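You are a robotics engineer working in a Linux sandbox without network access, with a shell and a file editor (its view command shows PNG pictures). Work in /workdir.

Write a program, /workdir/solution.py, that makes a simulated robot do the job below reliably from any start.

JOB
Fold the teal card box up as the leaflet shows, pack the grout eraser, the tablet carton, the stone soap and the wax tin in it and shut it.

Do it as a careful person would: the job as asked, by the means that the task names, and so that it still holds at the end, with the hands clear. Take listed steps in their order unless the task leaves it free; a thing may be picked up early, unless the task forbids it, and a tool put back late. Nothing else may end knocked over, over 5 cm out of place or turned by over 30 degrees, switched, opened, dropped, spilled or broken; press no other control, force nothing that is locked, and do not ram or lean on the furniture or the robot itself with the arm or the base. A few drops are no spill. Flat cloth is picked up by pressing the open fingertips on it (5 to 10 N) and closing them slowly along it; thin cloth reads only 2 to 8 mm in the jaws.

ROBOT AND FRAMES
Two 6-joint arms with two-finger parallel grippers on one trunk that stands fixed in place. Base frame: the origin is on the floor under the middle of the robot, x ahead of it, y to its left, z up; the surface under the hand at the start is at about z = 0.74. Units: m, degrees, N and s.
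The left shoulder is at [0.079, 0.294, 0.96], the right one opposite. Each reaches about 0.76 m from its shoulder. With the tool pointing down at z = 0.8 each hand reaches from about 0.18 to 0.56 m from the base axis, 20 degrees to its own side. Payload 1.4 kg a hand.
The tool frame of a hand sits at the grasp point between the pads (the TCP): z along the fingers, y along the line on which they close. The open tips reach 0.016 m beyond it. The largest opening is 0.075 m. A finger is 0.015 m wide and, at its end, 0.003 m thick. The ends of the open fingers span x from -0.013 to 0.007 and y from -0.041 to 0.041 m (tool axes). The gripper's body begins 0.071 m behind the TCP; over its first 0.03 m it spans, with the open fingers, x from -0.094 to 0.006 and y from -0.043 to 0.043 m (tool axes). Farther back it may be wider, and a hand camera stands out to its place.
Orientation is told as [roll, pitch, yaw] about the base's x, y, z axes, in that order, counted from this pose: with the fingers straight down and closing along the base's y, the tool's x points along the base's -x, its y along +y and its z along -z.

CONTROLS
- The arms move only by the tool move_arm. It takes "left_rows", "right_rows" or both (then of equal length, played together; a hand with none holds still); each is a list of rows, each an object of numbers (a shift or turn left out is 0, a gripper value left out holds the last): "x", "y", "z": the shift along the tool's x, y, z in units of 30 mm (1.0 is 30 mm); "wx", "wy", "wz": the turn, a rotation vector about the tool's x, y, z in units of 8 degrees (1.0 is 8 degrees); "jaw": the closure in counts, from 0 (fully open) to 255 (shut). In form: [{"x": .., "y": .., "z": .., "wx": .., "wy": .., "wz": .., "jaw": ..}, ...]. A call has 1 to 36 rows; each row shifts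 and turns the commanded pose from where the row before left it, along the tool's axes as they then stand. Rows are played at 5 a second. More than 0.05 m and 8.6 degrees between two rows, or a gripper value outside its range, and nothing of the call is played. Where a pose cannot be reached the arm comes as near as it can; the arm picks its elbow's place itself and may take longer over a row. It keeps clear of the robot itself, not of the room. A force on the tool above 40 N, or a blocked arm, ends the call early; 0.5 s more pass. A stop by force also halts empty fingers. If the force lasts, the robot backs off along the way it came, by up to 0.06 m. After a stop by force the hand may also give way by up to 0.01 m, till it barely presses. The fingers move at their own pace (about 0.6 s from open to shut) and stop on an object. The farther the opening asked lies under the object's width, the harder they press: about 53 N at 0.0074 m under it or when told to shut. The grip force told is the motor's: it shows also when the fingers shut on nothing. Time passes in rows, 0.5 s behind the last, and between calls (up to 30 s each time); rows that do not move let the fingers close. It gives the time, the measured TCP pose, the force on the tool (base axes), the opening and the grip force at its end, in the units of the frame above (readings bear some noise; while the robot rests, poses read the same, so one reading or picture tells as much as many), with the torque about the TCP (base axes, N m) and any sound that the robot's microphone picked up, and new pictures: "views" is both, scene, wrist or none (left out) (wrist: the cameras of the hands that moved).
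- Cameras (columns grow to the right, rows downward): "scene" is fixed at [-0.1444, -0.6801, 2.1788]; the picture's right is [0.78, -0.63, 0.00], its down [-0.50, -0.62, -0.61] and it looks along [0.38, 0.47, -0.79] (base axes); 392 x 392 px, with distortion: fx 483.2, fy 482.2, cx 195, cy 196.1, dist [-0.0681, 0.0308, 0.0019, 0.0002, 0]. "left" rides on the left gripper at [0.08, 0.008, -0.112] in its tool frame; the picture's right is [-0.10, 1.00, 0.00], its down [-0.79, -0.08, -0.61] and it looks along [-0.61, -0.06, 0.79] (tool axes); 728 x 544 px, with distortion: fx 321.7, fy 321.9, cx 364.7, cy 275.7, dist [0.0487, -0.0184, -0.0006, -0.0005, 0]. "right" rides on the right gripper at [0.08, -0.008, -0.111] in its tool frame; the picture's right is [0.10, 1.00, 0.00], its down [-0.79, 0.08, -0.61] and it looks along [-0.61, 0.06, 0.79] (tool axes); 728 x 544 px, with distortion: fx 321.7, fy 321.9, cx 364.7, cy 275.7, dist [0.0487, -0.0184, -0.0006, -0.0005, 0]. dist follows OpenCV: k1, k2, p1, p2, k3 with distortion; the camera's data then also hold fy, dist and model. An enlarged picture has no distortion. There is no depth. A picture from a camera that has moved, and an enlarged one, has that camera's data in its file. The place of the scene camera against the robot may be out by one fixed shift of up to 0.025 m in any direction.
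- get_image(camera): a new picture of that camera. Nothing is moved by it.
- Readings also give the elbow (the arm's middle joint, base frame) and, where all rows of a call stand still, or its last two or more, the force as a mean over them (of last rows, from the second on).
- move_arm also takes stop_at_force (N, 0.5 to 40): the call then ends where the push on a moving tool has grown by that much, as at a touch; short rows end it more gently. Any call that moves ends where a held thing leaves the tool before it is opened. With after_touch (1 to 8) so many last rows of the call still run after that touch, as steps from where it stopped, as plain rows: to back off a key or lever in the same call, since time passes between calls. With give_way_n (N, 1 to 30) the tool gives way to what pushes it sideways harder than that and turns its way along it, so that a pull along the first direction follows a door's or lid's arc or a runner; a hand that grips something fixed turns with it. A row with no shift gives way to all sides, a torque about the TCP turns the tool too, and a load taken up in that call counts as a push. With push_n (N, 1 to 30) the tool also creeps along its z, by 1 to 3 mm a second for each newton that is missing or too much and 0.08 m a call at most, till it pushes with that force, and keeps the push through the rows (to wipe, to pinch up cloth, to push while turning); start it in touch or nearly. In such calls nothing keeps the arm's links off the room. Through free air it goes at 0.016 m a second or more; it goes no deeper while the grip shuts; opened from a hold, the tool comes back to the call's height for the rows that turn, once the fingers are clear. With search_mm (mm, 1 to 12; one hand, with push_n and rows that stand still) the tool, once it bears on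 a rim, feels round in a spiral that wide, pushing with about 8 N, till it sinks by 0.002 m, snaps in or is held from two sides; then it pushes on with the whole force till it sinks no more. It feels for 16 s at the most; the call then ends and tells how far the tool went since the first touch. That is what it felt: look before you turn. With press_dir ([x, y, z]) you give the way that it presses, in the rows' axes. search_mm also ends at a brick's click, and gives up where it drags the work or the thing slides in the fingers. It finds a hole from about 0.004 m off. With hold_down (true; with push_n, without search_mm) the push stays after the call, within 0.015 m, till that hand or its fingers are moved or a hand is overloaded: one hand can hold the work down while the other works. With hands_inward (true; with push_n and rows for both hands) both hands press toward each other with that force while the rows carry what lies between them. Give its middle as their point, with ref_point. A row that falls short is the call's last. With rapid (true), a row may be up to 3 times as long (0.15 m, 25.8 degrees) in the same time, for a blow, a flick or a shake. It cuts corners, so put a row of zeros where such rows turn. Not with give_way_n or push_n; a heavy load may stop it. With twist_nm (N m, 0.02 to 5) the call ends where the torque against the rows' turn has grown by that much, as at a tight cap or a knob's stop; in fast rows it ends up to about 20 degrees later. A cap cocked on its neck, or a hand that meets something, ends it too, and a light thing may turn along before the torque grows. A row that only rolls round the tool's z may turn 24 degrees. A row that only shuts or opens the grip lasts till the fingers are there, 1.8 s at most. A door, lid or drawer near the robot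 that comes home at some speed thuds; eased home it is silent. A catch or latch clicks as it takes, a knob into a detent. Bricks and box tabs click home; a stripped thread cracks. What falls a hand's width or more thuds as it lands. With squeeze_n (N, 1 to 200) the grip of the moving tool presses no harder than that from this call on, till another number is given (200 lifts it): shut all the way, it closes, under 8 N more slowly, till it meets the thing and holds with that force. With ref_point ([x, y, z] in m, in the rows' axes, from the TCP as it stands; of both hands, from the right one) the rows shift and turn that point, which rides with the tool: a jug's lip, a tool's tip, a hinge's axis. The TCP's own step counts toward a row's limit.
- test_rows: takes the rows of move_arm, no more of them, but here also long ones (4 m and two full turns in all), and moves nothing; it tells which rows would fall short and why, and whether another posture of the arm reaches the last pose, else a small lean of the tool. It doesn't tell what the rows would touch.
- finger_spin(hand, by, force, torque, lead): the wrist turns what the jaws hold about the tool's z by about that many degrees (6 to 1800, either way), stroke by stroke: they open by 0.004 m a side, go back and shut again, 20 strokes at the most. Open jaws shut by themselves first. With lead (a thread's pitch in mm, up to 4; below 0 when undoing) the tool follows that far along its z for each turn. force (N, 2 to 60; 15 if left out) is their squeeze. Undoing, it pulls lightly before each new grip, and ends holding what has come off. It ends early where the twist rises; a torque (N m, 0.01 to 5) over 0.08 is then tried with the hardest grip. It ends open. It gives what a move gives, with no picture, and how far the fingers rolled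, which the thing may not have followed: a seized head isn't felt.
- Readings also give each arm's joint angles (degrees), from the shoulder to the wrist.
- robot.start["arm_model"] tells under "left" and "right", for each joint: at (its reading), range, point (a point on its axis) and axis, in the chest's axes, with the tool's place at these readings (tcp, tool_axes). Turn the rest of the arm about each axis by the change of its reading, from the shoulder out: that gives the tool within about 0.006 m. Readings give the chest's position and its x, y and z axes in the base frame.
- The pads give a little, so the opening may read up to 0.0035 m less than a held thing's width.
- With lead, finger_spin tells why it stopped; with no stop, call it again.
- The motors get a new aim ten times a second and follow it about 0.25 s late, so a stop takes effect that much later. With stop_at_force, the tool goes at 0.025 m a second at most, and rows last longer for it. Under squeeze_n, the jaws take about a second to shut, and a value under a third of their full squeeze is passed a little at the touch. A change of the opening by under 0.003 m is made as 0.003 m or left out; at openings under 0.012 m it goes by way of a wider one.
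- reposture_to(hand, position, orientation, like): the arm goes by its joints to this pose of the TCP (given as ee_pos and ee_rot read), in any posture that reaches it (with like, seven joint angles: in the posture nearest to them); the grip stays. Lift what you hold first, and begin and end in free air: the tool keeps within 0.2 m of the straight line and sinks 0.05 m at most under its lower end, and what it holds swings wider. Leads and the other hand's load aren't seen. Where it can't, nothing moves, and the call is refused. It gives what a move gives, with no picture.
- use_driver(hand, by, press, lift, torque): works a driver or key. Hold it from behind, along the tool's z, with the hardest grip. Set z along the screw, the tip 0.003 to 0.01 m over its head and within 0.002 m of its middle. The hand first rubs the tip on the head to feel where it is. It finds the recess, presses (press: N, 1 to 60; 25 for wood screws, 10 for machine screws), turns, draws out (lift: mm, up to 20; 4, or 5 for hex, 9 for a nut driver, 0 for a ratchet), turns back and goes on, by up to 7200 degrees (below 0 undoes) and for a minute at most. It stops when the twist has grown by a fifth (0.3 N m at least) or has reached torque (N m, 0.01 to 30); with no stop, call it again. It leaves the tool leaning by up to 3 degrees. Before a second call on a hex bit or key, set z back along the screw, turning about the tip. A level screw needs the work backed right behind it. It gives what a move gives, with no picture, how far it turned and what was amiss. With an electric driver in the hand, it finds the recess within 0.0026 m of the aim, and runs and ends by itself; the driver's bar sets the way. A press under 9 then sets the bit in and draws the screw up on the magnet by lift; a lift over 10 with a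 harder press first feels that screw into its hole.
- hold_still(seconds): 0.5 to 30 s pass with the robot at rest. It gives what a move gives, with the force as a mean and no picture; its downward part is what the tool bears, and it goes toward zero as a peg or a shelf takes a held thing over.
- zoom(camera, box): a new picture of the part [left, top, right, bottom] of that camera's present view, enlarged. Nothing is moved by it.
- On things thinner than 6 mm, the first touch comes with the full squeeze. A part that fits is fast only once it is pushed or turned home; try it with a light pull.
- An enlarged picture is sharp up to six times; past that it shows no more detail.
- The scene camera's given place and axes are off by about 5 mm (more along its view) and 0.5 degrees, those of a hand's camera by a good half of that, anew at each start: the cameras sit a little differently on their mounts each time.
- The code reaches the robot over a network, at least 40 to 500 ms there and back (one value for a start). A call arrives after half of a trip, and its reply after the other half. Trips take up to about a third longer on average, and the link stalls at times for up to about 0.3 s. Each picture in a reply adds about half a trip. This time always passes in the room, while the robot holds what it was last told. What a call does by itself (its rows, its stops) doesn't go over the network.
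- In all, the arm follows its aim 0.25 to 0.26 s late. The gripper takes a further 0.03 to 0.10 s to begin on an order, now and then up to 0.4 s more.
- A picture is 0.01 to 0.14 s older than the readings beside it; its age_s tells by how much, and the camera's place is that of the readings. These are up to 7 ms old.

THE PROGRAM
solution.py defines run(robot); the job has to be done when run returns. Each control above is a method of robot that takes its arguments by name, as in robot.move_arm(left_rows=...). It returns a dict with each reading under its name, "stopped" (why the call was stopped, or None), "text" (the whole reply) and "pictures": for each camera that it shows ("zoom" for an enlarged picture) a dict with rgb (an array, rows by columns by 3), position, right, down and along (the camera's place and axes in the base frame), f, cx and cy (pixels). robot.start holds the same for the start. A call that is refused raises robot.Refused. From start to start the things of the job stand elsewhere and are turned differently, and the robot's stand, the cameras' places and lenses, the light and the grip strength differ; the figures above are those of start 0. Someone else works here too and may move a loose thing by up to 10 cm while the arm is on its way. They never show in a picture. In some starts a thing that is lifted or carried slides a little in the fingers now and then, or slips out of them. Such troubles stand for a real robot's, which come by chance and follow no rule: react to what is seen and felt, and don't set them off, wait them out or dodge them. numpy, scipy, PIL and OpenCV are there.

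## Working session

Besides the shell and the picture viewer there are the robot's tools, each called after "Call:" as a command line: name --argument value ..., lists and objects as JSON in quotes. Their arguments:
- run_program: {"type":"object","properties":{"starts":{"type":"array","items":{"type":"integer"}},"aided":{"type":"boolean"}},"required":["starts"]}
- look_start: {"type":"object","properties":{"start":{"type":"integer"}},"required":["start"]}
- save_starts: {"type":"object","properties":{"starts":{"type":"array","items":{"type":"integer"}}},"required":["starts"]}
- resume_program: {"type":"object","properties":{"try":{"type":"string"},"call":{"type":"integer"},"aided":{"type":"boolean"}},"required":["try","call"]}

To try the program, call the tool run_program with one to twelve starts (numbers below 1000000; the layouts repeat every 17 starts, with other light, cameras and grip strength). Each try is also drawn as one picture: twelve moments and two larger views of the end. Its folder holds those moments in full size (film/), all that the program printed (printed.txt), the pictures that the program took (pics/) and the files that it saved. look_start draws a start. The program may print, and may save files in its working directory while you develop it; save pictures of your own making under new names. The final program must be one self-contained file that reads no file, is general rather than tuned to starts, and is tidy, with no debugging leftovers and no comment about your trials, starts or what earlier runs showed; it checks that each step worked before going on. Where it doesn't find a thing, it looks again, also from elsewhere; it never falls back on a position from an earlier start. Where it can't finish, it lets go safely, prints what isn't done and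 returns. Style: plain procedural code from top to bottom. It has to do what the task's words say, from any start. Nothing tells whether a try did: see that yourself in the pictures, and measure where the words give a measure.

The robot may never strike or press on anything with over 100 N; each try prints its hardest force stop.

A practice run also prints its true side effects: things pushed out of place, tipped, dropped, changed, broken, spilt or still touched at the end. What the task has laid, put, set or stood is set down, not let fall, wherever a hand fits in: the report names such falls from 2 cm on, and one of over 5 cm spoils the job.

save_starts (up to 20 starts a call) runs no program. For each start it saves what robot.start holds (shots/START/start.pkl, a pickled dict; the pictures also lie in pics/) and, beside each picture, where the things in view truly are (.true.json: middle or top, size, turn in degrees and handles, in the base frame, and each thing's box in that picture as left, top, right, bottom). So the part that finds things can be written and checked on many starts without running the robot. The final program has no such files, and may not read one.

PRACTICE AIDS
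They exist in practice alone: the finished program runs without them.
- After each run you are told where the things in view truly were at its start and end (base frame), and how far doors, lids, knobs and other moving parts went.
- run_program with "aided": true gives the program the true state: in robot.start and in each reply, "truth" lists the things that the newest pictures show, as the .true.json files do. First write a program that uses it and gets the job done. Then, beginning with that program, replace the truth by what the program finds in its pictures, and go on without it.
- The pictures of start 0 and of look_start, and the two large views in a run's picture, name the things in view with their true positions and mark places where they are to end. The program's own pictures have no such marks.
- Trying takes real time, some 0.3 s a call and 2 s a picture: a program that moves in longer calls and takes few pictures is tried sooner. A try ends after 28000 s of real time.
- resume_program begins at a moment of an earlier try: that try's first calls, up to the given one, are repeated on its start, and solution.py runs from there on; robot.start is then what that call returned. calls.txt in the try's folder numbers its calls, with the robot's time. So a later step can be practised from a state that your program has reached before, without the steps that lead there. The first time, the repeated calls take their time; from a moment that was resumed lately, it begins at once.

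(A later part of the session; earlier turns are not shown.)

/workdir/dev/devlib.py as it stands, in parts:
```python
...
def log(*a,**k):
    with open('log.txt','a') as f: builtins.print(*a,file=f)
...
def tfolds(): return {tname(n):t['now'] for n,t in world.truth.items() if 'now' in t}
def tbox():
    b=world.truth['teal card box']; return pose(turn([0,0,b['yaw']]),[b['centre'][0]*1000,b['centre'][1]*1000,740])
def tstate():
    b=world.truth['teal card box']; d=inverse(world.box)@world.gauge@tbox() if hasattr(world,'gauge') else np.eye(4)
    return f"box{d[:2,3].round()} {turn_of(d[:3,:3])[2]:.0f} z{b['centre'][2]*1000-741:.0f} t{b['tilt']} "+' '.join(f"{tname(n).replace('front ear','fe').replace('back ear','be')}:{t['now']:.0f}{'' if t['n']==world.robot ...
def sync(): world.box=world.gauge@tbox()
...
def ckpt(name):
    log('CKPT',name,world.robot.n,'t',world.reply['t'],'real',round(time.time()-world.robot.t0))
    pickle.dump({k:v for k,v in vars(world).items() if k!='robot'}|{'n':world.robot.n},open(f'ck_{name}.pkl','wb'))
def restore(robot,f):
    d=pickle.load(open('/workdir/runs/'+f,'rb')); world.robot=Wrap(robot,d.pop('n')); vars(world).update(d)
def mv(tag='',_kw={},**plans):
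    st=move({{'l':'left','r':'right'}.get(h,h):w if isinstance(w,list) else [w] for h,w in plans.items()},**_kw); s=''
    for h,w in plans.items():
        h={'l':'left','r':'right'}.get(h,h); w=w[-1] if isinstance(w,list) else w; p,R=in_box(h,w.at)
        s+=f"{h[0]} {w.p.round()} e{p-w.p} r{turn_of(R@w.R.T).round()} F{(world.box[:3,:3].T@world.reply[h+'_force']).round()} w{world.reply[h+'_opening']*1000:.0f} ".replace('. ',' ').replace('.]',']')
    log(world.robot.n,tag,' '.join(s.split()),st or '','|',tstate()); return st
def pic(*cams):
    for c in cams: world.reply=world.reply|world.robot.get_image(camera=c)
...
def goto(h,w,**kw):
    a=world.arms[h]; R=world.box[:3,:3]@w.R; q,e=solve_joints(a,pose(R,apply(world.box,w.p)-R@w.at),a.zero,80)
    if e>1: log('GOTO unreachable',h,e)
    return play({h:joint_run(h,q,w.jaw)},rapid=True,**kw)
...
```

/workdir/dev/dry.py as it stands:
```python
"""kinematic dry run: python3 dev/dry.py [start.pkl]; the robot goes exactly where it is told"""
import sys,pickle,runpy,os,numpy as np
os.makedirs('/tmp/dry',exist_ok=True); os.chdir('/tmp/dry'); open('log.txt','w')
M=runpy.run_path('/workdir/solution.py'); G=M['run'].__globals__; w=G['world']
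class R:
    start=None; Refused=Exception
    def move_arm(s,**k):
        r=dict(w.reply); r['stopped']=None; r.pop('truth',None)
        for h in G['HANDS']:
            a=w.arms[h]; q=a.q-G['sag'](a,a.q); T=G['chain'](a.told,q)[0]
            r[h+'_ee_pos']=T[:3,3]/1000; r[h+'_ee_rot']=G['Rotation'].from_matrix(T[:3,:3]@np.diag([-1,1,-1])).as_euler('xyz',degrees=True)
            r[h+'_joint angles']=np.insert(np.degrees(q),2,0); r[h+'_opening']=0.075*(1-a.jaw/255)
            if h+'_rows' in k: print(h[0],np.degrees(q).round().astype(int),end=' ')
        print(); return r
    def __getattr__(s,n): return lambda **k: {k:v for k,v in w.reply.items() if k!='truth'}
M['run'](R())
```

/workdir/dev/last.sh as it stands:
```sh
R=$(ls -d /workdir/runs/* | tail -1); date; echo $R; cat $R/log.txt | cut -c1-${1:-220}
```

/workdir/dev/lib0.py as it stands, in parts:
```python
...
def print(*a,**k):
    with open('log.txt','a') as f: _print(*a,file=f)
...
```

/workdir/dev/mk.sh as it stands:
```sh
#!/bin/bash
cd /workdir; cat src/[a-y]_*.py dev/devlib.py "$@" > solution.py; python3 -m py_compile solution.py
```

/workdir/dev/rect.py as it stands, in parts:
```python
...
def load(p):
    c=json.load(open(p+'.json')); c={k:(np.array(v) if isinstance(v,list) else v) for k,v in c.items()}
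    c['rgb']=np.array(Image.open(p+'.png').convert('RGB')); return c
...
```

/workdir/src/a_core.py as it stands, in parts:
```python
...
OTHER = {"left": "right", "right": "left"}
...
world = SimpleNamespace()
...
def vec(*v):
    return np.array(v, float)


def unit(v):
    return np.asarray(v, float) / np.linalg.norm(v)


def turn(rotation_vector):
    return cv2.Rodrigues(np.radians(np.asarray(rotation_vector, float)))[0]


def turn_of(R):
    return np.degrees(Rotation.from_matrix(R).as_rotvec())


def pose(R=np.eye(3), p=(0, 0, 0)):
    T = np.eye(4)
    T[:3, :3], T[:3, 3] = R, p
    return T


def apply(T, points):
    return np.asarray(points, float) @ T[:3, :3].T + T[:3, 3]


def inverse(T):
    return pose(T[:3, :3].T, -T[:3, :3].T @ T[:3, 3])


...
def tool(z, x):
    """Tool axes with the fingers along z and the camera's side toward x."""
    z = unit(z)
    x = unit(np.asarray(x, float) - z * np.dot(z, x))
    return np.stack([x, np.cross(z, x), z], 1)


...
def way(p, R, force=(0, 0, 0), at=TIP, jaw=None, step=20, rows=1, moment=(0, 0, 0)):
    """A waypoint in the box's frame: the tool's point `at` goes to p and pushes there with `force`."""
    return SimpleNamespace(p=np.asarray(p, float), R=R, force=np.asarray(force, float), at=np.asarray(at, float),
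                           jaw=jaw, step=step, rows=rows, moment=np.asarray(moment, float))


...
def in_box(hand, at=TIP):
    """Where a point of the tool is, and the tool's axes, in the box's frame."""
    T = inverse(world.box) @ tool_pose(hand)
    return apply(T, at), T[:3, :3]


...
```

```bash
cd /workdir && cat dev/lay.py; python3 dev/lay.py; cat runs/026_start6/log.txt | cut -c1-170; python3 - <<'E'
import pickle,numpy as np
s=pickle.load(open('/workdir/shots/6/start.pkl','rb'))
np.set_printoptions(precision=3,suppress=True)
for k,v in s['arm_model']['left'].items(): print(k,np.array(v).tolist())
E
```

```text
import pickle,numpy as np,cv2,json,glob,sys
sys.path.insert(0,'dev'); from rect import proj
from PIL import Image
ims=[]
for s in range(17):
    st=pickle.load(open(f'shots/{s}/start.pkl','rb')); c=st['pictures']['scene']
    u,v=np.meshgrid(np.arange(600,-500,-4)/1000,np.arange(900,50,-4)/1000); P=np.stack([v,u,0*u+0.74],-1)
    q=proj({k:np.array(x) if k!='model' else x for k,x in c.items()},P).astype(np.float32)
    im=cv2.remap(c['rgb'],q[...,0],q[...,1],1); im=np.clip(im*(150/np.percentile(im,80)),0,255).astype('uint8')
    px=lambda x,y:(int((600-y*1000)/4),int((900-x*1000)/4))
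    for y in(0.3,-0.3): cv2.circle(im,px(0.06,y),120,(255,255,0),1)
    for x in (0.2,0.4,0.6): cv2.drawMarker(im,px(x,0),(255,0,0),0,5)
    T=json.load(open(glob.glob(f'shots/{s}/pics/*scene*.true.json')[0]))['things']
    for t in T:
        if t['name']=='grey goods tray':
            a=np.radians(t['yaw']); R=np.array([[np.cos(a),-np.sin(a)],[np.sin(a),np.cos(a)]]); cv2.polylines(im,[np.array([px(*(t['centre'][:2]+R@(np.array(k)*t['size'][:2]/2))) for k in((1,1),(1,-1),(-1,-1),(-1,1))])],True,(255,0,255),1)
    cv2.putText(im,str(s),(4,16),0,0.6,(255,255,255),2); ims.append(im)
ims+= [ims[0]*0]*3
Image.fromarray(np.vstack([np.hstack(ims[i*5:i*5+5]) for i in range(4)])).save('dev/o.png')
19  l [ 98 -20 1] e[-0.1 -4.2 -0.9] r[-1 0 -0] F[-2 -2 16] w69  | box[2. 1.] -0 z0 t0 
-2 cmd 63.2 o 63.7 g 0.2 [132.2 -25.5  -1.9] [ 68.6 -25.4   0.9] [-4. -2. 26.] box[1. 0.] -0 z0 t0 
4 cmd 60.1 o 61.9 g 13.5 [128.8 -25.5  -0.6] [ 66.9 -25.8   0.1] [ 2.  3. 24.] box[1. 0.] -0 z0 t0 side+:3
10 cmd 56.8 o 58.5 g 8.4 [127.1 -25.6   3.4] [ 68.7 -25.8  -0. ] [ 2.  2. 25.] box[-0.  1.] -1 z0 t0 side+:8
   TEXT stopped in row 1 (left hand): the force on the tool passed its limit at 40 N (the readings are from after the stop); the commanded pose is now the measured one
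15 cmd 53.6 o 53.3 g 0.0 [123.8 -29.3   9.2] [ 70.6 -29.5   5.5] [-1. -4.  2.] box[-2.  2.] -1 z0 t0 front:1
24 open l [ 75 -20 30] e[ 1.4 4.3 -3.8] r[ 1 -0 0] F[-3 -4 0] w75  | box[-4.  3.] -1 z0 t0 
26  l [ 98 -20 1] e[-0 3.4 -1 ] r[ 0 0 -0] F[ 1 1 16] w68  | box[ 1. -1.] -0 z0 t0 
-2 cmd 63.1 o 64.2 g 4.3 [132.2 -18.1  -2. ] [ 68.1 -17.8   0.8] [-3. -3. 27.] box[0. 0.] -0 z0 t0 front:1 side+:1
4 cmd 62.9 o 64.2 g 4.5 [129.3 -18.4  -0.5] [ 65.1 -18.2  -0.1] [ 2.  3. 26.] box[0. 0.] -0 z0 t0 front:1 side+:4
10 cmd 62.5 o 64.0 g 3.3 [128.1 -18.4   3.5] [ 64.2 -18.2  -0.2] [ 2.  2. 26.] box[0. 0.] -0 z0 t0 front:1 side+:9
15 cmd 62.1 o 63.2 g 13.7 [126.7 -18.5   7. ] [ 63.9 -18.4  -0.3] [ 1.  0. 26.] box[0. 0.] -0 z0 t0 front:1 side+:14
20 cmd 61.5 o 62.9 g 12.0 [125.4 -18.3  10.4] [ 63.4 -18.1  -0.1] [ 1.  2. 27.] box[0. 0.] -0 z0 t0 front:1 side+:19
25 cmd 60.8 o 62.4 g 8.8 [123.7 -18.2  13.6] [ 63.  -18.   -0.6] [ 0.  2. 27.] box[0. 0.] -0 z0 t0 front:1 side+:24
30 cmd 60.0 o 61.6 g 5.2 [121.8 -18.4  17.4] [ 62.8 -18.2  -0.3] [ 2.  1. 28.] box[0. 0.] -0 z0 t0 front:1 side+:29
36 cmd 58.9 o 59.8 g 5.6 [119.5 -18.1  20.6] [ 63.5 -17.9  -0.5] [ 0.  1. 26.] box[0. 0.] -0 z0 t0 front:1 side+:35
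42 cmd 57.7 o 57.5 g 4.1 [117.1 -18.1  24.2] [ 65.2 -17.9  -0.6] [ 1.  2. 27.] box[0. 0.] -0 z0 t0 front:1 side+:41
36 open l [ 64 -20 30] e[ 1.7 5.5 -3.7] r[ 1 -0 0] F[-2 -4 0] w75  | box[-2.  0.] -0 z1 t0 front:1 side+:16
CKPT b 36 t 67.8 real 78
at [46.34, 21.44, 0.0, 84.87, 73.52, 90.47, 46.13]
range [[-148.0, 173.0], [-88.0, 118.0], [0.0, 0.0], [2.0, 175.0], [-88.0, 88.0], [2.0, 178.0], [-118.0, 118.0]]
point [[0.06, 0.3, -0.0409], [0.0738, 0.2855, 0.0], [0.0738, 0.2855, 0.0], [0.1404, 0.2157, 0.2457], [0.3144, 0.0334, 0.2345], [0.3418, 0.0047, 0.1606], [0.3148, 0.0334, 0.1252]]
axis [[0.0, 0.0, -1.0], [0.7235, 0.6903, 0.0], [0.0, 0.0, 0.0], [0.7235, 0.6903, 0.0], [0.7235, 0.6903, 0.0], [0.6903, -0.7235, 0.0029], [-0.008, -0.0036, 1.0]]
slides [False, False, False, False, False, False, False]
tcp [0.2719, 0.034, -0.0061]
tool_axes [[-1.0, 0.0037, -0.008], [0.0037, 1.0, 0.0036], [0.008, 0.0036, -1.0]]
```

View /workdir/dev/o.png

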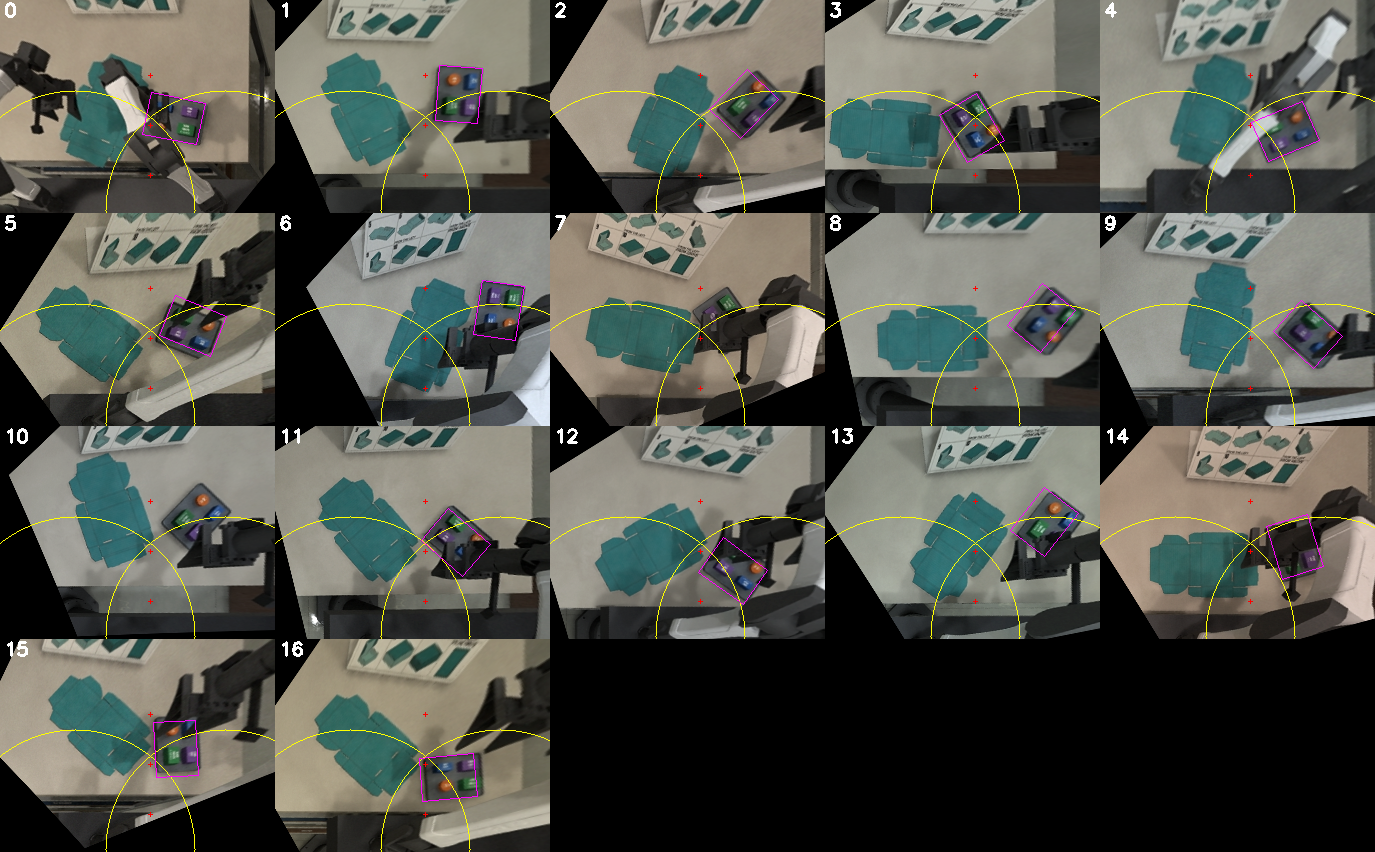

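```bash
cd /workdir && cat > dev/g1.py <<'E'
def lean(d,a,x): return tool(-Z*np.cos(np.radians(a))-unit(d)*np.sin(np.radians(a)),x)
def dragto(h,p,yaw):
    sync(); R=tool(-Z,-Y); goto(h,way((0,0,60),R,jaw=75)); mv(**{h:[way((0,0,8),R),way((0,0,2.8),R,(0,0,-20),rows=3)]})
    G=inverse(world.box)@world.gauge@pose(turn(Z*yaw),(*p,740)); d=unit(G[:3,3]*(1,1,0))*9
    mv('drag',**{h:[way(apply(G,(0,0,2.8)),G[:3,:3]@R,d+(0,0,-20),step=12),way(apply(G,(0,0,2.8)),G[:3,:3]@R,rows=2),way(apply(G,(0,0,60)),G[:3,:3]@R)]}); sync(); log(tbox()[:3,3],turn_of(tbox()[:3,:3]))
def hold(h,p,d,press=25):
    R=lean(d,45,-Y); goto(h,way(vec(*p,60),R,jaw=0)); mv('hold',**{h:[way(vec(*p,10),R),way(vec(*p,2.8),R,(0,0,-press),rows=3)]})
def unhold(h):
    p,R=in_box(h); mv(**{h:[way(p,R,rows=2),way(p+Z*70-R[:,2]*30,R)]})
def rad(o,th): return o*np.cos(np.radians(th))+Z*np.sin(np.radians(th))
def side(s,h,a1):
    o=s*X; H=vec(s*86.5,0,1.4); sync(); hold(OTHER[h],(-s*10,0),-o); R=lean(o,a1,-Y)
    goto(h,way(H+o*52+Z*30,R,jaw=0))
    mv('land',**{h:[way(H+o*52+Z*3,R),way(H+o*52-Z*1,R,(0,0,-4),rows=2)]})
    mv('edge',**{h:[way(H+o*45-Z*1,R,-o*12-Z*3,step=3),way(H+o*45-Z*1,R,-o*11,rows=2)]})
    for ths in ((3,6,10),(15,20,25),(32,39,45),(52,60)):
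        mv(str(ths),**{h:[way(H+rad(o,t)*45,R,-rad(o,t)*10+rad(o,t+90)*3) for t in ths]})
    R=lean(o,50,-Y)
    mv('off',**{h:[way(H+rad(o,60)*58,lean(o,a1,-Y),rows=2),way(H+rad(o,25)*62,R),way(H+o*56+Z*3,R)]})
    under(s,h)
def under(s,h):
    o=s*X; H=vec(s*86.5,0,1.4); R=lean(o,50,-Y); name='side'+'+-'[s<0]
    def at(t,f=3): return way(H+rad(o,t)*37-rad(o,t+90)*2.5,lean(o,np.interp(t,(30,150),(50,30)),-Y),rad(o,t+90)*f)
    mv('under',**{h:[way(H+o*38+Z*2,R,step=6)]})
    for top in (90,110,130,150):
        a=tfolds()[name]
        mv(f'push{top}',**{h:[at(t) for t in np.linspace(max(a-15,8),top,9)]})
        mv('back',**{h:[at(t,0) for t in np.linspace(top,top-65,5)]})
    world.reply=world.robot.hold_still(seconds=6); log(tstate())
    unhold(h); unhold(OTHER[h])
def run(robot):
    restore(robot,'026_start6/ck_b.pkl')
    dragto('left',(400,170),-100); ckpt('a')
    side(-1,'left',20); ckpt('b')
    sync(); hold('left',(-10,0),-X); goto('right',way((150,0,30),lean(X,50,-Y),jaw=0)); mv(r=way((145,0,4),lean(X,50,-Y))); under(1,'right'); ckpt('c'); pic('left','right')
E
dev/mk.sh dev/g1.py && python3 dev/dry.py | tail -40; cut -c1-150 /tmp/dry/log.txt | grep -i -E "unreach|TEXT"
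```

```text
l [41 54 63 66 89 21] 
l [41 59 67 56 89 21] 
l [19 40 89 54 90 11] 
r [ 29  28 131 -20  63  59] 
r [ 29  40 131 -32  63  59] 
l [16 53 75 57 70 -4] 
l [16 57 76 52 70 -4] 
l [17 56 76 52 70 -3] 
l [17 55 76 53 70 -3] 
l [18 54 76 55 70 -2] 
l [19 52 76 56 70 -1] 
l [20 51 76 56 69  0] 
l [  6  72  58  71  42 -21] 
l [  9  70  62  67  41 -18] 
l [16 57 74 58 50 -6] 
l [  9  68  63  67  41 -18] 
l [18 55 76 55 53 -2] 
l [ 10  64  67  65  43 -15] 
l [21 54 77 52 56  1] 
l [ 13  61  70  62  46 -11] 
l [23 54 78 50 59  4] 
l [15 58 73 59 49 -7] 
l [ 13  51  63  77  49 -10] 
r [ 26  18 134 -12  62  56] 
l [24 53 79 50 44  5] 
l [24 60 79 42 44  5] 
r [  5  27 153 -31  47  37] 
r [  6  36 152 -40  47  38] 
r [ 10  37 150 -42  49  43] 
r [ 20  23 142 -17  61  48] 
r [ 11  33 151 -40  50  44] 
r [ 23  24 137 -12  65  50] 
r [ 13  28 149 -32  53  45] 
r [ 26  26 133  -8  68  51] 
r [ 16  25 146 -25  56  46] 
r [ 28  29 129  -4  71  52] 
r [ 19  23 143 -18  60  48] 
r [ 16   2 138   9  59  44] 
l [21 50 75 58 44  1] 
```

Call:
resume_program --try "runs/026_start6" --call 36 --aided true

```text
start 6: the program crashed; ended at 92 s after 12 calls; force stops 0; side effects: box is still touched; picture: runs/028_start6/film.png
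truly, at the start (base frame, m): teal card box middle [0.367, -0.004, 0.741], turned -111.0 degrees; grout eraser middle [0.466, -0.254, 0.753], turned -9.0 degrees; teal card box inside top [0.369, -0.005, 0.743], turned -111.0 degrees; tablet carton middle [0.553, -0.34, 0.753], turned -9.0 degrees; stone soap middle [0.565, -0.269, 0.753], turned -9.0 degrees; wax tin middle [0.455, -0.325, 0.753], turned -99.0 degrees; teal card box wall top middle [0.26, 0.038, 0.741], turned to -0.0 degrees (shut 90.0, open 0.0); teal card box front wall middle [0.284, 0.028, 0.741], turned to -0.0 degrees (shut 90.0, open 0.0); teal card box inner wall middle [0.237, 0.047, 0.741], turned to 0.0 degrees (shut 90.0, open 0.0); teal card box right front ear middle [0.242, -0.072, 0.741], turned to -0.0 degrees (shut 90.0, open 0.0); teal card box left front ear middle [0.322, 0.131, 0.741], turned to -0.0 degrees (shut 90.0, open 0.0); teal card box right side middle [0.328, -0.106, 0.741], turned to 0.0 degrees (shut 90.0, open 0.0); teal card box left side middle [0.407, 0.097, 0.741], turned to 0.0 degrees (shut 90.0, open 0.0); teal card box back wall middle [0.451, -0.037, 0.741], turned to -0.0 degrees (shut 90.0, open 0.0); grey goods tray middle [0.51, -0.297, 0.746], turned -99.0 degrees; teal card box right back ear middle [0.41, -0.138, 0.741], turned to 0.0 degrees (shut 90.0, open 0.0)
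truly, at the end (base frame, m): teal card box middle [0.394, 0.115, 0.741], turned -111.0 degrees; grout eraser middle [0.466, -0.254, 0.753], turned -9.0 degrees; teal card box inside top [0.396, 0.114, 0.743], turned -111.0 degrees; tablet carton middle [0.553, -0.34, 0.753], turned -9.0 degrees; stone soap middle [0.565, -0.269, 0.753], turned -9.0 degrees; wax tin middle [0.455, -0.325, 0.753], turned -99.0 degrees; teal card box left side middle [0.433, 0.217, 0.741], turned to 0.0 degrees (shut 90.0, open 0.0); teal card box front wall middle [0.311, 0.147, 0.742], turned to 0.2 degrees (shut 90.0, open 0.0); teal card box back wall middle [0.478, 0.083, 0.741], turned to 0.0 degrees (shut 90.0, open 0.0); teal card box left front ear middle [0.348, 0.249, 0.742], turned to 0.2 degrees (shut 90.0, open 0.0); teal card box left back ear middle [0.516, 0.185, 0.742], turned to 0.5 degrees (shut 90.0, open 0.0); teal card box wall top middle [0.287, 0.156, 0.742], turned to -0.0 degrees (shut 90.0, open 0.0); teal card box right side middle [0.355, 0.013, 0.747], turned to 15.3 degrees (shut 90.0, open 0.0); teal card box inner wall middle [0.263, 0.165, 0.742], turned to -0.0 degrees (shut 90.0, open 0.0); teal card box right back ear middle [0.438, -0.018, 0.747], turned to -0.1 degrees (shut 90.0, open 0.0); teal card box right front ear middle [0.27, 0.046, 0.747], turned to -0.2 degrees (shut 90.0, open 0.0)
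truly, parts that move: teal card box wall top turns from 90 (shut) to 0 (open) degrees: -0 at the start, -0 to -0 on the way, -0 at the end; teal card box front wall turns from 90 (shut) to 0 (open) degrees: -0 at the start, -0 to 0.6 on the way, 0.2 at the end; teal card box inner wall turns from 90 (shut) to 0 (open) degrees: 0 at the start, 0 to 0 on the way, -0 at the end; teal card box right front ear turns from 90 (shut) to 0 (open) degrees: -0 at the start, -0.2 to 0.5 on the way, -0.2 at the end; teal card box left front ear turns from 90 (shut) to 0 (open) degrees: -0 at the start, -0 to 0.2 on the way, 0.2 at the end; teal card box right side turns from 90 (shut) to 0 (open) degrees: 0 at the start, 0 to 15.6 on the way, 15.3 at the end; teal card box left side turns from 90 (shut) to 0 (open) degrees: 0 at the start, 0 to 0.4 on the way, 0 at the end; teal card box back wall turns from 90 (shut) to 0 (open) degrees: -0 at the start, -0 to 0.4 on the way, 0 at the end
Traceback (most recent call last):
  File "solution.py", line 564, in run
    side(-1,'left',20); ckpt('b')
    ~~~~^^^^^^^^^^^^^^
  File "solution.py", line 549, in side
    mv('off',**{h:[way(H+rad(o,60)*58,lean(o,a1,-Y),rows=2),way(H+rad(o,25)*62,R),way(H+o*56+Z*3,R)]})
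    ~~^^^^^^^^^^^^^^^^^^^^^^^^^^^^^^^^^^^^^^^^^^^^^^^^^^^^^^^^^^^^^^^^^^^^^^^^^^^^^^^^^^^^^^^^^^^^^^^^
  File "solution.py", line 496, in mv
    st=move({{'l':'left','r':'right'}.get(h,h):w if isinstance(w,list) else [w] for h,w in plans.items()},**_kw); s=''
  File "solution.py", line 251, in move
    raise Trouble(f"the {hand} hand can't reach")
<run_path>.Trouble: the left hand can't reach
```

```bash
cd /workdir && bash dev/last.sh 200
```

```text
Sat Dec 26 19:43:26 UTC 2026
/workdir/runs/028_start6
38  l [0 0 3] e[-2.5 3.2 -1.6] r[0 0 0] F[-1 -0 23] w75  | box[0. 0.] -0 z0 t0 front:1 side+:16
39 drag l [-167 -37 60] e[-0.5 4.2 -5.6] r[ 1 0 -0] F[-1 -1 -2] w75  | box[-151.  -22.] -1 z0 t0 side+:15
[408. 149. 740.] [  -0.   -0. -113.]
CKPT a 39 t 75.7 real 17
   TEXT stopped in row 9 (right hand): the arm was blocked; the commanded pose is now the measured one
41 hold r [10 0 3] e[ 2.5 -2.1 2.6] r[-1 1 1] F[3 0 3] w0 stopped in row 9 (right hand): the arm was blocked; the commanded pose is now the measured one | box[0. 0.] 0 z0 t0 side+:15
43 land l [-138 0 0] e[-1.4 -2.3 -1.1] r[-0 -0 -0] F[-1 1 7] w0  | box[0. 0.] 0 z0 t0 side+:15
44 edge l [-132 0 0] e[58.7 -3.4 7.9] r[ -3 -10 1] F[-0 1 0] w0  | box[37.  0.] 2 z0 t0 side+:15
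45 (3, 6, 10) l [-131 0 9] e[58.5 -7.2 8.3] r[ -3 -10 1] F[-1 1 -0] w0  | box[37.  0.] 2 z0 t0 side+:15
46 (15, 20, 25) l [-127 0 20] e[56.7 -7.5 1.7] r[ -3 -10 1] F[-2 4 -1] w0  | box[37.  0.] 2 z0 t0 side+:15
47 (32, 39, 45) l [-118 0 33] e[ 50.7 -10.2 -7.8] r[-4 -9 0] F[-3 4 -1] w0  | box[37.  0.] 2 z0 t0 side+:15
48 (52, 60) l [-109 0 40] e[ 40.2 -9.4 -15.3] r[-3 -7 0] F[-1 3 -1] w0  | box[37.  0.] 2 z0 t0 side+:15
```

```bash
cd /workdir && grep -l squeeze_n dev/*.py; grep -h -o ".\{60\}squeeze_n.\{30\}" dev/*.py; for r in runs/0{07,08,09,10,11,12,13,14,15,19,20,21,22,23,24,25}_start6; do grep -l squeeze_n $r/solution.py; done; sed -n 38,42p runs/028_start6/calls.txt | cut -c1-300
```

```text
dev/e11.py
dev/e12.py
runs/014_start6/solution.py
runs/015_start6/solution.py
38 70.8 s move_arm
39 75.7 s move_arm
40 78.1 s move_arm
41 81.2 s move_arm
42 82.6 s move_arm
```

```bash
cd /workdir && cat dev/e12.py dev/f4.py dev/f5.py| cut -c1-260; for r in 014 015 020 021 022; do echo == $r; cat runs/${r}_start6/log.txt runs/${r}_start6/printed.txt 2>/dev/null | cut -c1-170 | head -24; done
```

```text
def rs(): return truth()['right side']['now']
def zero(tag,**kw):
    row={'x':0.}|({'jaw':kw.pop('jaw')} if 'jaw' in kw else {})
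    S.r=S.robot.move_arm(right_rows=[row],**kw); print(tag,S.r['right_force'],round(np.linalg.norm(S.cmd['right'][0]-meas('right')[0])*1000),S.r['right_opening'])
    if np.linalg.norm(S.r['right_force'])<8: S.cmd['right']=meas('right'); return True
def run(robot):
    restore(robot,'/workdir/runs/014_start6/ck_pinch.pkl'); arms(pickle.load(open('/workdir/shots/6/start.pkl','rb')))
    Q0=frame([0,0,-1],[0,-1,0])
    def Q(psi): return rv([0,-psi,0])@Q0
    def offA(): return TIP+[0,S.r['right_opening']/2+0.0015,0]
    def offB(): return TIP-[0,S.r['right_opening']/2+0.0015,0]
    zero('first')
    for f in [15,22,30]:
        path('right',[([80,0,3],Q(0),[0,0,-f])],step=15)
        zero('z')or zero('z') or (S.robot.hold_still(seconds=1.5) and zero('after hold'))
    path('right',[([80,0,3],Q(0),[0,0,-15])],step=15)
    zero('jaw',jaw=150) or zero('after jaw')
    path('right',[([80,0,3],Q(0)),([100,0,30],Q(0))],jaw=10,still=2)
    S.cmd['right']=meas('right')
    path('right',[([129,0,12],Q(-6)),([129,0,1],Q(-6),[0,0,-4])],off=offB(),step=8)
    m=meas('right'); B=Bx(m[0]+m[1]@offB())
    path('right',[(B+[0,0,-1.5],Q(-3),[0,0,-18],[0,-0.4,0])],off=offB(),step=8)
    ckpt('down')
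    m=meas('right'); A=Bx(m[0]+m[1]@offA())+[2,0,0]; print('A',A); o=TIP+[0,0.0345,0]
    path('right',[(A,Q(-3),[0,0,-18],[0,0.3,0])]*7+[(A,Q(psi),[0,0,-20],[0,-0.2,0]) for psi in range(0,46,3)],off=o,jaw=255,squeeze_n=12,step=15)
    look('right'); ckpt('b')
def run(robot):
    restore(robot,'018_start6/ck_cal.pkl')
    s=1; h='left'; g='right'; R0=tool(-Z,-Y); Rr=lambda a: turn(-Y*a*s)@R0; y0=-2; y1=-62
    B=finger(-s,75); L=lambda a: turn(Y*a*s)@R0; G=finger(-s,16)
    goto(g,way((s*165,y1,50),L(50),at=G,jaw=16)); log(np.degrees(true_joints(g)),np.degrees(world.arms[g].q))
    mv(r=way((s*140,y1,8),L(52),at=G)); log(np.degrees(true_joints(g)),np.degrees(world.arms[g].q))
    rebase(g)
    mv(r=way((s*140,y1,8),L(52),at=G)); log(np.degrees(true_joints(g)),np.degrees(world.arms[g].q))
def pinch(h,hinge,out,L,a,ths,press=14,sq=3,tx=None):
    """hinge point (2D), outward dir, lever L, A's distance a inside the hinge"""
    H=vec(*hinge,0); ax=np.cross(out,Z); R0=tool(-Z,tx); sg=int(np.sign(R0[:,1]@out)); Rr=lambda r: turn(ax*r)@R0; B=finger(sg,75)
    goto(h,way(H+out*(L+4)+Z*30,Rr(-3),at=B,jaw=75)); w0=L+a
    mv(**{h:[way(H+out*(L+4)+Z*5,Rr(-3),at=B),way(H+out*(L+4),Rr(-3),(0,0,-4),at=B,step=3),way(H+out*(L+4-37.5)+Z*1.4,Rr(-2.2),(0,0,-press),rows=2),way(H+out*(L-w0/2)+Z*1.4,Rr(-2.4),(0,0,-press),jaw=w0-sq,rows=3)]})
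    a=-(in_box(h,finger(-sg,world.reply[h+'_opening']*1000))[0]-H)@out; log('a',a)
    for th in ths:
        e=vec(a+L*np.cos(np.radians(th)),L*np.sin(np.radians(th))-2.8); w=np.linalg.norm(e); rho=np.degrees(np.arctan2(e[1],e[0]))
        mv(f'th{th}',**{h:way(H-out*a+Z*2.8,Rr(rho),(0,0,-press),at=finger(-sg,w),jaw=w-sq-1,rows=2)}); log('    g',world.reply[h+'_gripper_force'])
    mv('open',**{h:way(H-out*a+Z*2.8,Rr(rho),(0,0,-8),at=finger(-sg,75),jaw=75,rows=3)})
    mv('up',**{h:way(H-out*(a+10)+Z*60,Rr(rho/2),at=finger(-sg,75))})
    world.reply=world.robot.hold_still(seconds=2); pic(h); log(tstate())
def run(robot):
    restore(robot,'018_start6/ck_cal.pkl')
    pinch('left',(-105,-63.3),-Y,58.5,9,(0,8,16,24,32,40),tx=-X)
    pinch('left',(-105,63.3),Y,52,14,(0,10,20,30,40,50,60,70),tx=-X)
    ckpt('b')
== 014
l cmd [-90 -10 110] at [-87.3 -13.7 101.8] rot [-1.1 -0.1 -0.7] F [-0.2 -1.1 -0.8] M [ 0.03 -0.03  0.02] w 0.0 44.0  [0.367, -0.004, 0.741] -111.0 0 
r cmd [100   0  30] at [100.6   0.2  32.2] rot [-0.2  0.6  0.1] F [ 2.4 -0.8 -0.1] M [-0.01  0.05  0.  ] w 0.072 0.0  [0.367, -0.004, 0.741] -111.0 0 
r cmd [54.5  0.   3.5] at [62.5 -1.6  1.6] rot [ 0.  -1.8  0.2] F [ 1.7  1.1 24.8] M [ 0.05  0.82 -0.04] w 0.072 0.1  [0.367, -0.004, 0.741] -111.0 0 
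r cmd [54.5  0.   3.5] at [56.9 -1.4  1.4] rot [-0.5 -0.7  0.1] F [-2.2  0.2 24.4] M [0.04 0.13 0.08] w 0.0497 5.5  [0.367, -0.006, 0.741] -111.0 0 
CKPT pinch 7 t 15.5 real 19
A [68.0733  0.      1.1295]
r cmd [68.1  0.   1.1] at [63.6  2.8 10.2] rot [0.1 1.8 0.2] F [ 1.4 -0.9  0.3] M [0.01 0.08 0.  ] w 0.0468 0.2  [0.367, -0.006, 0.741] -111.0 0 
r cmd [68.1  0.   1.1] at [57.3  5.8 11.8] rot [ 0.3  3.1 -0.4] F [ 1.9 -0.3  0.3] M [-0.02  0.08  0.03] w 0.0468 0.1  [0.367, -0.006, 0.741] -111.0 0 
r cmd [68.1  0.   1.1] at [50.9  8.3 12.4] rot [ 0.5  4.6 -0.7] F [ 1.1 -0.2  0.5] M [-0.    0.03 -0.01] w 0.0468 0.1  [0.367, -0.006, 0.741] -111.0 0 
== 015
first [1.2, 0.9, 2.0] 68 0.0468
r cmd [80  0  3] at [91.4 -0.6  3. ] rot [-0.6 -1.6  0. ] F [ 3.3  0.2 18.5] M [0.07 0.37 0.04] w 0.0465 0.0  [0.367, -0.006, 0.741] -111.0 0 
z [0.3, -3.3, 17.1] 31 0.0463
z [-0.2, -2.6, 19.0] 31 0.0463
after hold [-0.9, -2.3, 17.2] 31 0.0463
r cmd [80  0  3] at [91.2 -1.2  2.3] rot [-0.7 -1.8  0.1] F [ 2.9  1.3 24.6] M [ 0.09  0.45 -0.05] w 0.0463 0.1  [0.367, -0.006, 0.741] -111.0 0 
z [0.4, -2.8, 24.4] 47 0.0463
z [-0.5, -3.0, 25.3] 47 0.0463
after hold [-0.3, -2.4, 24.7] 47 0.0463
r cmd [80  0  3] at [94.6 -3.7 -1.6] rot [-1.3 -2.6  0.1] F [ 1.8  2.3 30.9] M [ 0.16  0.63 -0.03] w 0.0463 0.0  [0.367, -0.006, 0.741] -111.0 0 
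z [1.0, -1.9, 30.6] 59 0.0463
z [0.7, -1.7, 30.1] 60 0.0463
after hold [1.8, -2.1, 30.7] 60 0.0463
r cmd [80  0  3] at [90.9 -1.   3.3] rot [-0.8 -1.9  0.1] F [ 3.2  0.5 19.6] M [ 0.06  0.42 -0.03] w 0.0463 0.0  [0.367, -0.006, 0.741] -111.0 0 
jaw [0.2, -1.8, 17.8] 34 0.0304
after jaw [0.4, -2.6, 17.7] 34 0.0304
r cmd [100   0  30] at [104.   -1.9  22.9] rot [-0.1 -1.5 -0.1] F [-1.6  0.5 -0.6] M [ 0.03  0.02 -0.02] w 0.072 0.0  [0.366, -0.002, 0.741] -111.0 0 
r cmd [129   0   1] at [128.4   0.5   2.2] rot [0.5 0.3 0.2] F [ 1.1 -0.4  1.4] M [-0.01 -0.03 -0.01] w 0.072 0.0  [0.366, -0.002, 0.741] -111.0 0 
r cmd [128.4   0.5   0.7] at [130.   -1.6  -1.4] rot [-0.3  0.9  0.4] F [ 3.1 -0.8 13.6] M [0.05 0.5  0.  ] w 0.0718 0.0  [0.366, -0.002, 0.741] -111.0 0 
CKPT down 29 t 46.4 real 77
A [57.2736 -2.0803  3.6732]
UNREACH [57.2736 -2.0803  3.6732] 0.009669806101064023
UNREACH [57.2736 -2.0803  3.6732] 0.04819884867857038
UNREACH [57.2736 -2.0803  3.6732] 0.14437918583863835
== 020
19  l [135 0 6] e[ 1.9 -2.2 0.2] r[ 0 0 -0] F[0 1 1] w75  | box[0. 0.] 0 z0 t0 
settle left 4 [2.2 4.1 2.5] [-0.1 -0.8  0.  -0.5  0.   0. ]
24  l [135 0 0] e[-1.5 1.5 0.7] r[0 0 0] F[1 1 6] w75  | box[0. 0.] 0 z0 t0 
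25  l [98 0 1] e[-1.2 0 -0.8] r[ 0 -0 0] F[ 0 -3 13] w75  | box[0. 0.] 0 z0 t0 
26  l [96 0 1] e[-1.4 0.4 -0.7] r[0 0 0] F[ 0 0 14] w71  | box[1. 0.] 0 z0 t0 
[130.5   0.5  -0.8] [59.6  0.3  2.2] 2.8
27  l [98 0 1] e[-0.4 -0.8 -0.8] r[-0 0 0] F[-0 3 17] w67  | box[1. 0.] 0 z0 t0 
[131.5  -0.8  -1. ] [64.6 -0.8  2.2] 0.2
28  l [100 0 1] e[-1.7 -0.9 -1 ] r[-0 0 0] F[-2 -1 15] w64  | box[-0.  1.] 0 z0 t0 
[130.2  -0.9  -1.1] [67.3 -1.   1.9] 6.1
30 th0 l [67 0 3] e[ 0.5 -1.4 -0.7] r[-0 -0 0] F[ 2 4 17] w63  | box[-0.  1.] 0 z0 t0 
    [131.3  -1.3  -0.4] [68.5 -1.4  2.1] 9.0
31 th5 l [68 0 3] e[-1.4 -0.8 -1 ] r[0 1 0] F[ 2 4 18] w63  | box[-0.  1.] 0 z0 t0 side+:4
    [129.4  -0.5   2.3] [66.7 -0.8  1.8] 8.4
32 th10 l [68 0 3] e[-2.3 -0.5 -0.8] r[0 1 0] F[ 3 4 18] w62  | box[-0.  1.] 0 z0 t0 side+:9
    [128.4  -0.2   6. ] [66.1 -0.5  2. ] 6.9
33 th15 l [69 0 3] e[-2.2 -0.5 -1.3] r[0 1 0] F[ 1 3 18] w61  | box[-0.  1.] 0 z0 t0 side+:14
    [127.3  -0.2   9.1] [67.  -0.5  1.6] 8.5
34 th22 l [69 0 3] e[-2 -0.5 -1.1] r[-0 1 -0] F[ 2 2 19] w58  | box[-1.  1.] 0 z0 t0 
    [124.8  -0.6  14.8] [68.8 -0.5  2. ] 0.0
35 th30 l [70 0 3] e[-3.1 -0.1 -1.3] r[ 0 1 -0] F[ 0 1 16] w58  | box[-1.  1.] 0 z0 t0 
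    [121.9  -0.1  20.2] [67.4 -0.1  1.8] 0.1
36 th38 l [70 0 3] e[-3.2 -0.1 -1.8] r[ 0 1 -0] F[ 1 3 16] w54  | box[-0.  1.] 0 z0 t0 
    [117.4  -0.1  24.4] [68.6 -0.1  1.7] 0.1
== 021
GOTO unreachable right 29.88508893676351
Traceback (most recent call last):
  File "solution.py", line 533, in run
    mv(r=way((s*136,y0,6),Rr(-3),at=B),l=way((s*140,y1,8),L(52),at=G))
    ~~^^^^^^^^^^^^^^^^^^^^^^^^^^^^^^^^^^^^^^^^^^^^^^^^^^^^^^^^^^^^^^^^
  File "solution.py", line 492, in mv
    st=move({{'l':'left','r':'right'}.get(h,h):w if isinstance(w,list) else [w] for h,w in plans.items()},**_kw); s=''
  File "solution.py", line 249, in move
    raise Trouble(f"the {hand} hand can't reach")
<run_path>.Trouble: the right hand can't reach
== 022
20  l [136 -2 6] e[ 3.2 -2.5 13.1] r[ 0 0 -0] F[-1 -2 1] w75 r [140 -62 8] e[50.1 57.5 37.6] r[ 5 -12 -2] F[-0 1 1] w16  | box[0. 0.] 0 z0 t0 
21  l [100 -2 1] e[-0.6 -9.3 -1.2] r[-2 0 -0] F[-2 -3 18] w63 r [138 -62 2] e[52 57.4 43.6] r[ 5 -12 -2] F[-1 0 3] w16  | box[-0.  1.] 0 z0 t0 
22 lift l [68 -2 3] e[-0.5 -8.5 -0.8] r[-1 1 0] F[ 3 4 16] w60  | box[-0.  1.] 0 z0 t0 side+:9
23 under r [130 -62 2] e[50.5 54.4 41.9] r[ 4 -11 -2] F[ 1 -0 0] w16  | box[-0.  1.] 0 z0 t0 side+:9
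24 under r [123 -62 2] e[51.7 52.2 39.6] r[ 4 -11 -2] F[ 1 -1 1] w16  | box[-0.  1.] 0 z0 t0 side+:9
26 open l [68 -2 3] e[ 2.4 -9.1 -1 ] r[-2 -0 -0] F[ 2 2 17] w75  | box[-0.  1.] 0 z0 t0 
27 th5 r [123 -62 5] e[51.6 51.4 41.1] r[ 4 -11 -2] F[-0 -0 -1] w16  | box[-0.  1.] 0 z0 t0 
28 th12 r [123 -62 9] e[52 49.9 41.9] r[ 4 -11 -2] F[ 0 1 -1] w16  | box[-0.  1.] 0 z0 t0 
29 th20 r [121 -62 14] e[52.3 47.3 40.2] r[ 3 -11 -2] F[ 1 -0 -1] w16  | box[-0.  1.] 0 z0 t0 
30 th28 r [119 -62 19] e[53.8 45.8 37.1] r[ 3 -12 -2] F[ 1 1 -2] w16  | box[-0.  1.] 0 z0 t0 
31 th36 r [116 -62 23] e[56.1 45.8 32.7] r[ 3 -13 -2] F[ 4 -1 -1] w16  | box[-0.  1.] 0 z0 t0 
32 th45 r [113 -62 28] e[59 45.7 27.7] r[ 3 -15 -3] F[ 5 0 -1] w16  | box[-0.  1.] 0 z0 t0 
34 back r [145 -62 10] e[53.8 45.2 42.1] r[ 3 -12 -2] F[ 0 1 -1] w16  | box[-0.  1.] 0 z0 t0 
box[-0.  1.] 0 z0 t0 
37 up l [68 -2 70] e[ 0.9 -0.2 6.3] r[ 0 -0 0] F[ 2 2 -1] w75  | box[-1.  1.] -1 z0 t0 
box[-1.  1.] -1 z0 t0 
CKPT b 38 t 70.6 real 104
```

```bash
cd /workdir && python3 - <<'E'
s=open('dev/g1.py').read()
s=s.replace('press=25','press=16').replace('-o*12-Z*3','-o*6-Z*2').replace('-o*11','-o*6').replace('-rad(o,t)*10+rad(o,t+90)*3','-rad(o,t)*6+rad(o,t+90)*2')
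s=s[:s.index('def run')]+'''def run(robot):
    restore(robot,'028_start6/ck_a.pkl')
    sync(); hold('left',(-10,0),-X); goto('right',way((150,0,30),lean(X,50,-Y),jaw=0)); mv(r=way((145,0,4),lean(X,50,-Y))); under(1,'right'); ckpt('b'); pic('left','right')
    side(-1,'left',20); ckpt('c')
'''
s=s.replace("R=lean(o,50,-Y)\n    mv('off'","R=lean(o,40,-Y)\n    mv('off'").replace("R=lean(o,50,-Y); name","R=lean(o,45 if s>0 else 40,-Y); name").replace("(50,30)),-Y)","(45 if s>0 else 40,30)),-Y)").replace("H+rad(o,25)*62","H+rad(o,25)*56").replace("H+o*56+Z*3","H+o*52+Z*3").replace("rad(o,60)*58","rad(o,60)*55")
open('dev/g1.py','w').write(s)
E
dev/mk.sh dev/g1.py && python3 dev/dry.py | tail -22 | tr '\n' ' '
```

```text
r [ 33  35 137 -40  64  65]  r [ 33  42 136 -45  65  65]  r [ 36  41 128 -33  68  66]  r [ 40  37 114  -8  74  67]  r [ 36  39 128 -31  69  66]  r [ 41  39 108  -2  75  67]  r [ 37  37 125 -24  70  66]  r [ 42  42 102   3  77  67]  r [ 38  36 121 -17  71  66]  r [43 46 97  7 78 68]  r [ 40  37 115 -10  73  66]  r [ 38  21 114   8  72  65]  l [  2  59  60  84  48 -26]  r [ 43  44 100 -10  73  72]  r [ 44  53  99 -18  73  72]  l [ -2  61  60  71  72 -24]  l [ -2  64  61  67  72 -24]  l [ -1  63  63  65  72 -23]  l [ -1  62  63  67  72 -23]  l [ -1  61  63  68  72 -23]  l [  0  58  65  68  71 -22]  l [  1  57  66  68  71 -21]  Traceback (most recent call last):
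  File "/workdir/dev/dry.py", line 16, in <module>
    M['run'](R())
    ~~~~~~~~^^^^^
  File "/workdir/solution.py", line 564, in run
    side(-1,'left',20); ckpt('c')
    ~~~~^^^^^^^^^^^^^^
  File "/workdir/solution.py", line 549, in side
    mv('off',**{h:[way(H+rad(o,60)*55,lean(o,a1,-Y),rows=2),way(H+rad(o,25)*56,R),way(H+o*52+Z*3,R)]})
    ~~^^^^^^^^^^^^^^^^^^^^^^^^^^^^^^^^^^^^^^^^^^^^^^^^^^^^^^^^^^^^^^^^^^^^^^^^^^^^^^^^^^^^^^^^^^^^^^^^
  File "/workdir/solution.py", line 496, in mv
    st=move({{'l':'left','r':'right'}.get(h,h):w if isinstance(w,list) else [w] for h,w in plans.items()},**_kw); s=''
  File "/workdir/solution.py", line 251, in move
    raise Trouble(f"the {hand} hand can't reach")
<run_path>.Trouble: the left hand can't reach
```

Call:
resume_program --try "runs/028_start6" --call 39 --aided true

```text
start 6: the program crashed; ended at 128 s after 27 calls; force stops 0; side effects: box is still touched; picture: runs/029_start6/film.png
truly, at the start (base frame, m): teal card box middle [0.367, -0.004, 0.741], turned -111.0 degrees; grout eraser middle [0.466, -0.254, 0.753], turned -9.0 degrees; teal card box inside top [0.369, -0.005, 0.743], turned -111.0 degrees; tablet carton middle [0.553, -0.34, 0.753], turned -9.0 degrees; stone soap middle [0.565, -0.269, 0.753], turned -9.0 degrees; wax tin middle [0.455, -0.325, 0.753], turned -99.0 degrees; teal card box wall top middle [0.26, 0.038, 0.741], turned to -0.0 degrees (shut 90.0, open 0.0); teal card box front wall middle [0.284, 0.028, 0.741], turned to -0.0 degrees (shut 90.0, open 0.0); teal card box inner wall middle [0.237, 0.047, 0.741], turned to 0.0 degrees (shut 90.0, open 0.0); teal card box right front ear middle [0.242, -0.072, 0.741], turned to -0.0 degrees (shut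 90.0, open 0.0); teal card box left front ear middle [0.322, 0.131, 0.741], turned to -0.0 degrees (shut 90.0, open 0.0); teal card box right side middle [0.328, -0.106, 0.741], turned to 0.0 degrees (shut 90.0, open 0.0); teal card box left side middle [0.407, 0.097, 0.741], turned to 0.0 degrees (shut 90.0, open 0.0); teal card box back wall middle [0.451, -0.037, 0.741], turned to -0.0 degrees (shut 90.0, open 0.0); grey goods tray middle [0.51, -0.297, 0.746], turned -99.0 degrees; teal card box right back ear middle [0.41, -0.138, 0.741], turned to 0.0 degrees (shut 90.0, open 0.0)
truly, at the end (base frame, m): teal card box middle [0.409, 0.151, 0.741], turned -113.0 degrees; grout eraser middle [0.466, -0.254, 0.753], turned -9.0 degrees; teal card box inside top [0.411, 0.151, 0.743], turned -113.0 degrees; tablet carton middle [0.553, -0.34, 0.753], turned -9.0 degrees; stone soap middle [0.565, -0.269, 0.753], turned -9.0 degrees; wax tin middle [0.455, -0.325, 0.753], turned -99.0 degrees; teal card box left side middle [0.452, 0.252, 0.741], turned to 0.0 degrees (shut 90.0, open 0.0); teal card box right side middle [0.369, 0.059, 0.759], turned to 52.0 degrees (shut 90.0, open 0.0); teal card box back wall middle [0.491, 0.116, 0.742], turned to 0.1 degrees (shut 90.0, open 0.0); teal card box front wall middle [0.327, 0.187, 0.742], turned to 0.2 degrees (shut 90.0, open 0.0); teal card box left back ear middle [0.533, 0.216, 0.742], turned to 0.5 degrees (shut 90.0, open 0.0); teal card box left front ear middle [0.368, 0.288, 0.742], turned to 0.2 degrees (shut 90.0, open 0.0); teal card box right back ear middle [0.451, 0.024, 0.759], turned to -0.1 degrees (shut 90.0, open 0.0); teal card box right front ear middle [0.285, 0.095, 0.759], turned to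 -0.2 degrees (shut 90.0, open 0.0); teal card box wall top middle [0.303, 0.197, 0.742], turned to -0.0 degrees (shut 90.0, open 0.0); teal card box inner wall middle [0.28, 0.207, 0.742], turned to -0.0 degrees (shut 90.0, open 0.0)
truly, parts that move: teal card box wall top turns from 90 (shut) to 0 (open) degrees: -0 at the start, -0 to -0 on the way, -0 at the end; teal card box front wall turns from 90 (shut) to 0 (open) degrees: -0 at the start, -0 to 0.6 on the way, 0.2 at the end; teal card box inner wall turns from 90 (shut) to 0 (open) degrees: 0 at the start, 0 to 0 on the way, -0 at the end; teal card box right front ear turns from 90 (shut) to 0 (open) degrees: -0 at the start, -0.2 to 0.5 on the way, -0.2 at the end; teal card box left front ear turns from 90 (shut) to 0 (open) degrees: -0 at the start, -0 to 0.2 on the way, 0.2 at the end; teal card box right side turns from 90 (shut) to 0 (open) degrees: 0 at the start, 0 to 81.7 on the way, 52 at the end; teal card box left side turns from 90 (shut) to 0 (open) degrees: 0 at the start, 0 to 0.4 on the way, 0 at the end; teal card box back wall turns from 90 (shut) to 0 (open) degrees: -0 at the start, -0 to 0.4 on the way, 0.1 at the end
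Traceback (most recent call last):
  File "solution.py", line 564, in run
    side(-1,'left',20); ckpt('c')
    ~~~~^^^^^^^^^^^^^^
  File "solution.py", line 549, in side
    mv('off',**{h:[way(H+rad(o,60)*55,lean(o,a1,-Y),rows=2),way(H+rad(o,25)*56,R),way(H+o*52+Z*3,R)]})
    ~~^^^^^^^^^^^^^^^^^^^^^^^^^^^^^^^^^^^^^^^^^^^^^^^^^^^^^^^^^^^^^^^^^^^^^^^^^^^^^^^^^^^^^^^^^^^^^^^^
  File "solution.py", line 496, in mv
    st=move({{'l':'left','r':'right'}.get(h,h):w if isinstance(w,list) else [w] for h,w in plans.items()},**_kw); s=''
  File "solution.py", line 251, in move
    raise Trouble(f"the {hand} hand can't reach")
<run_path>.Trouble: the left hand can't reach
```

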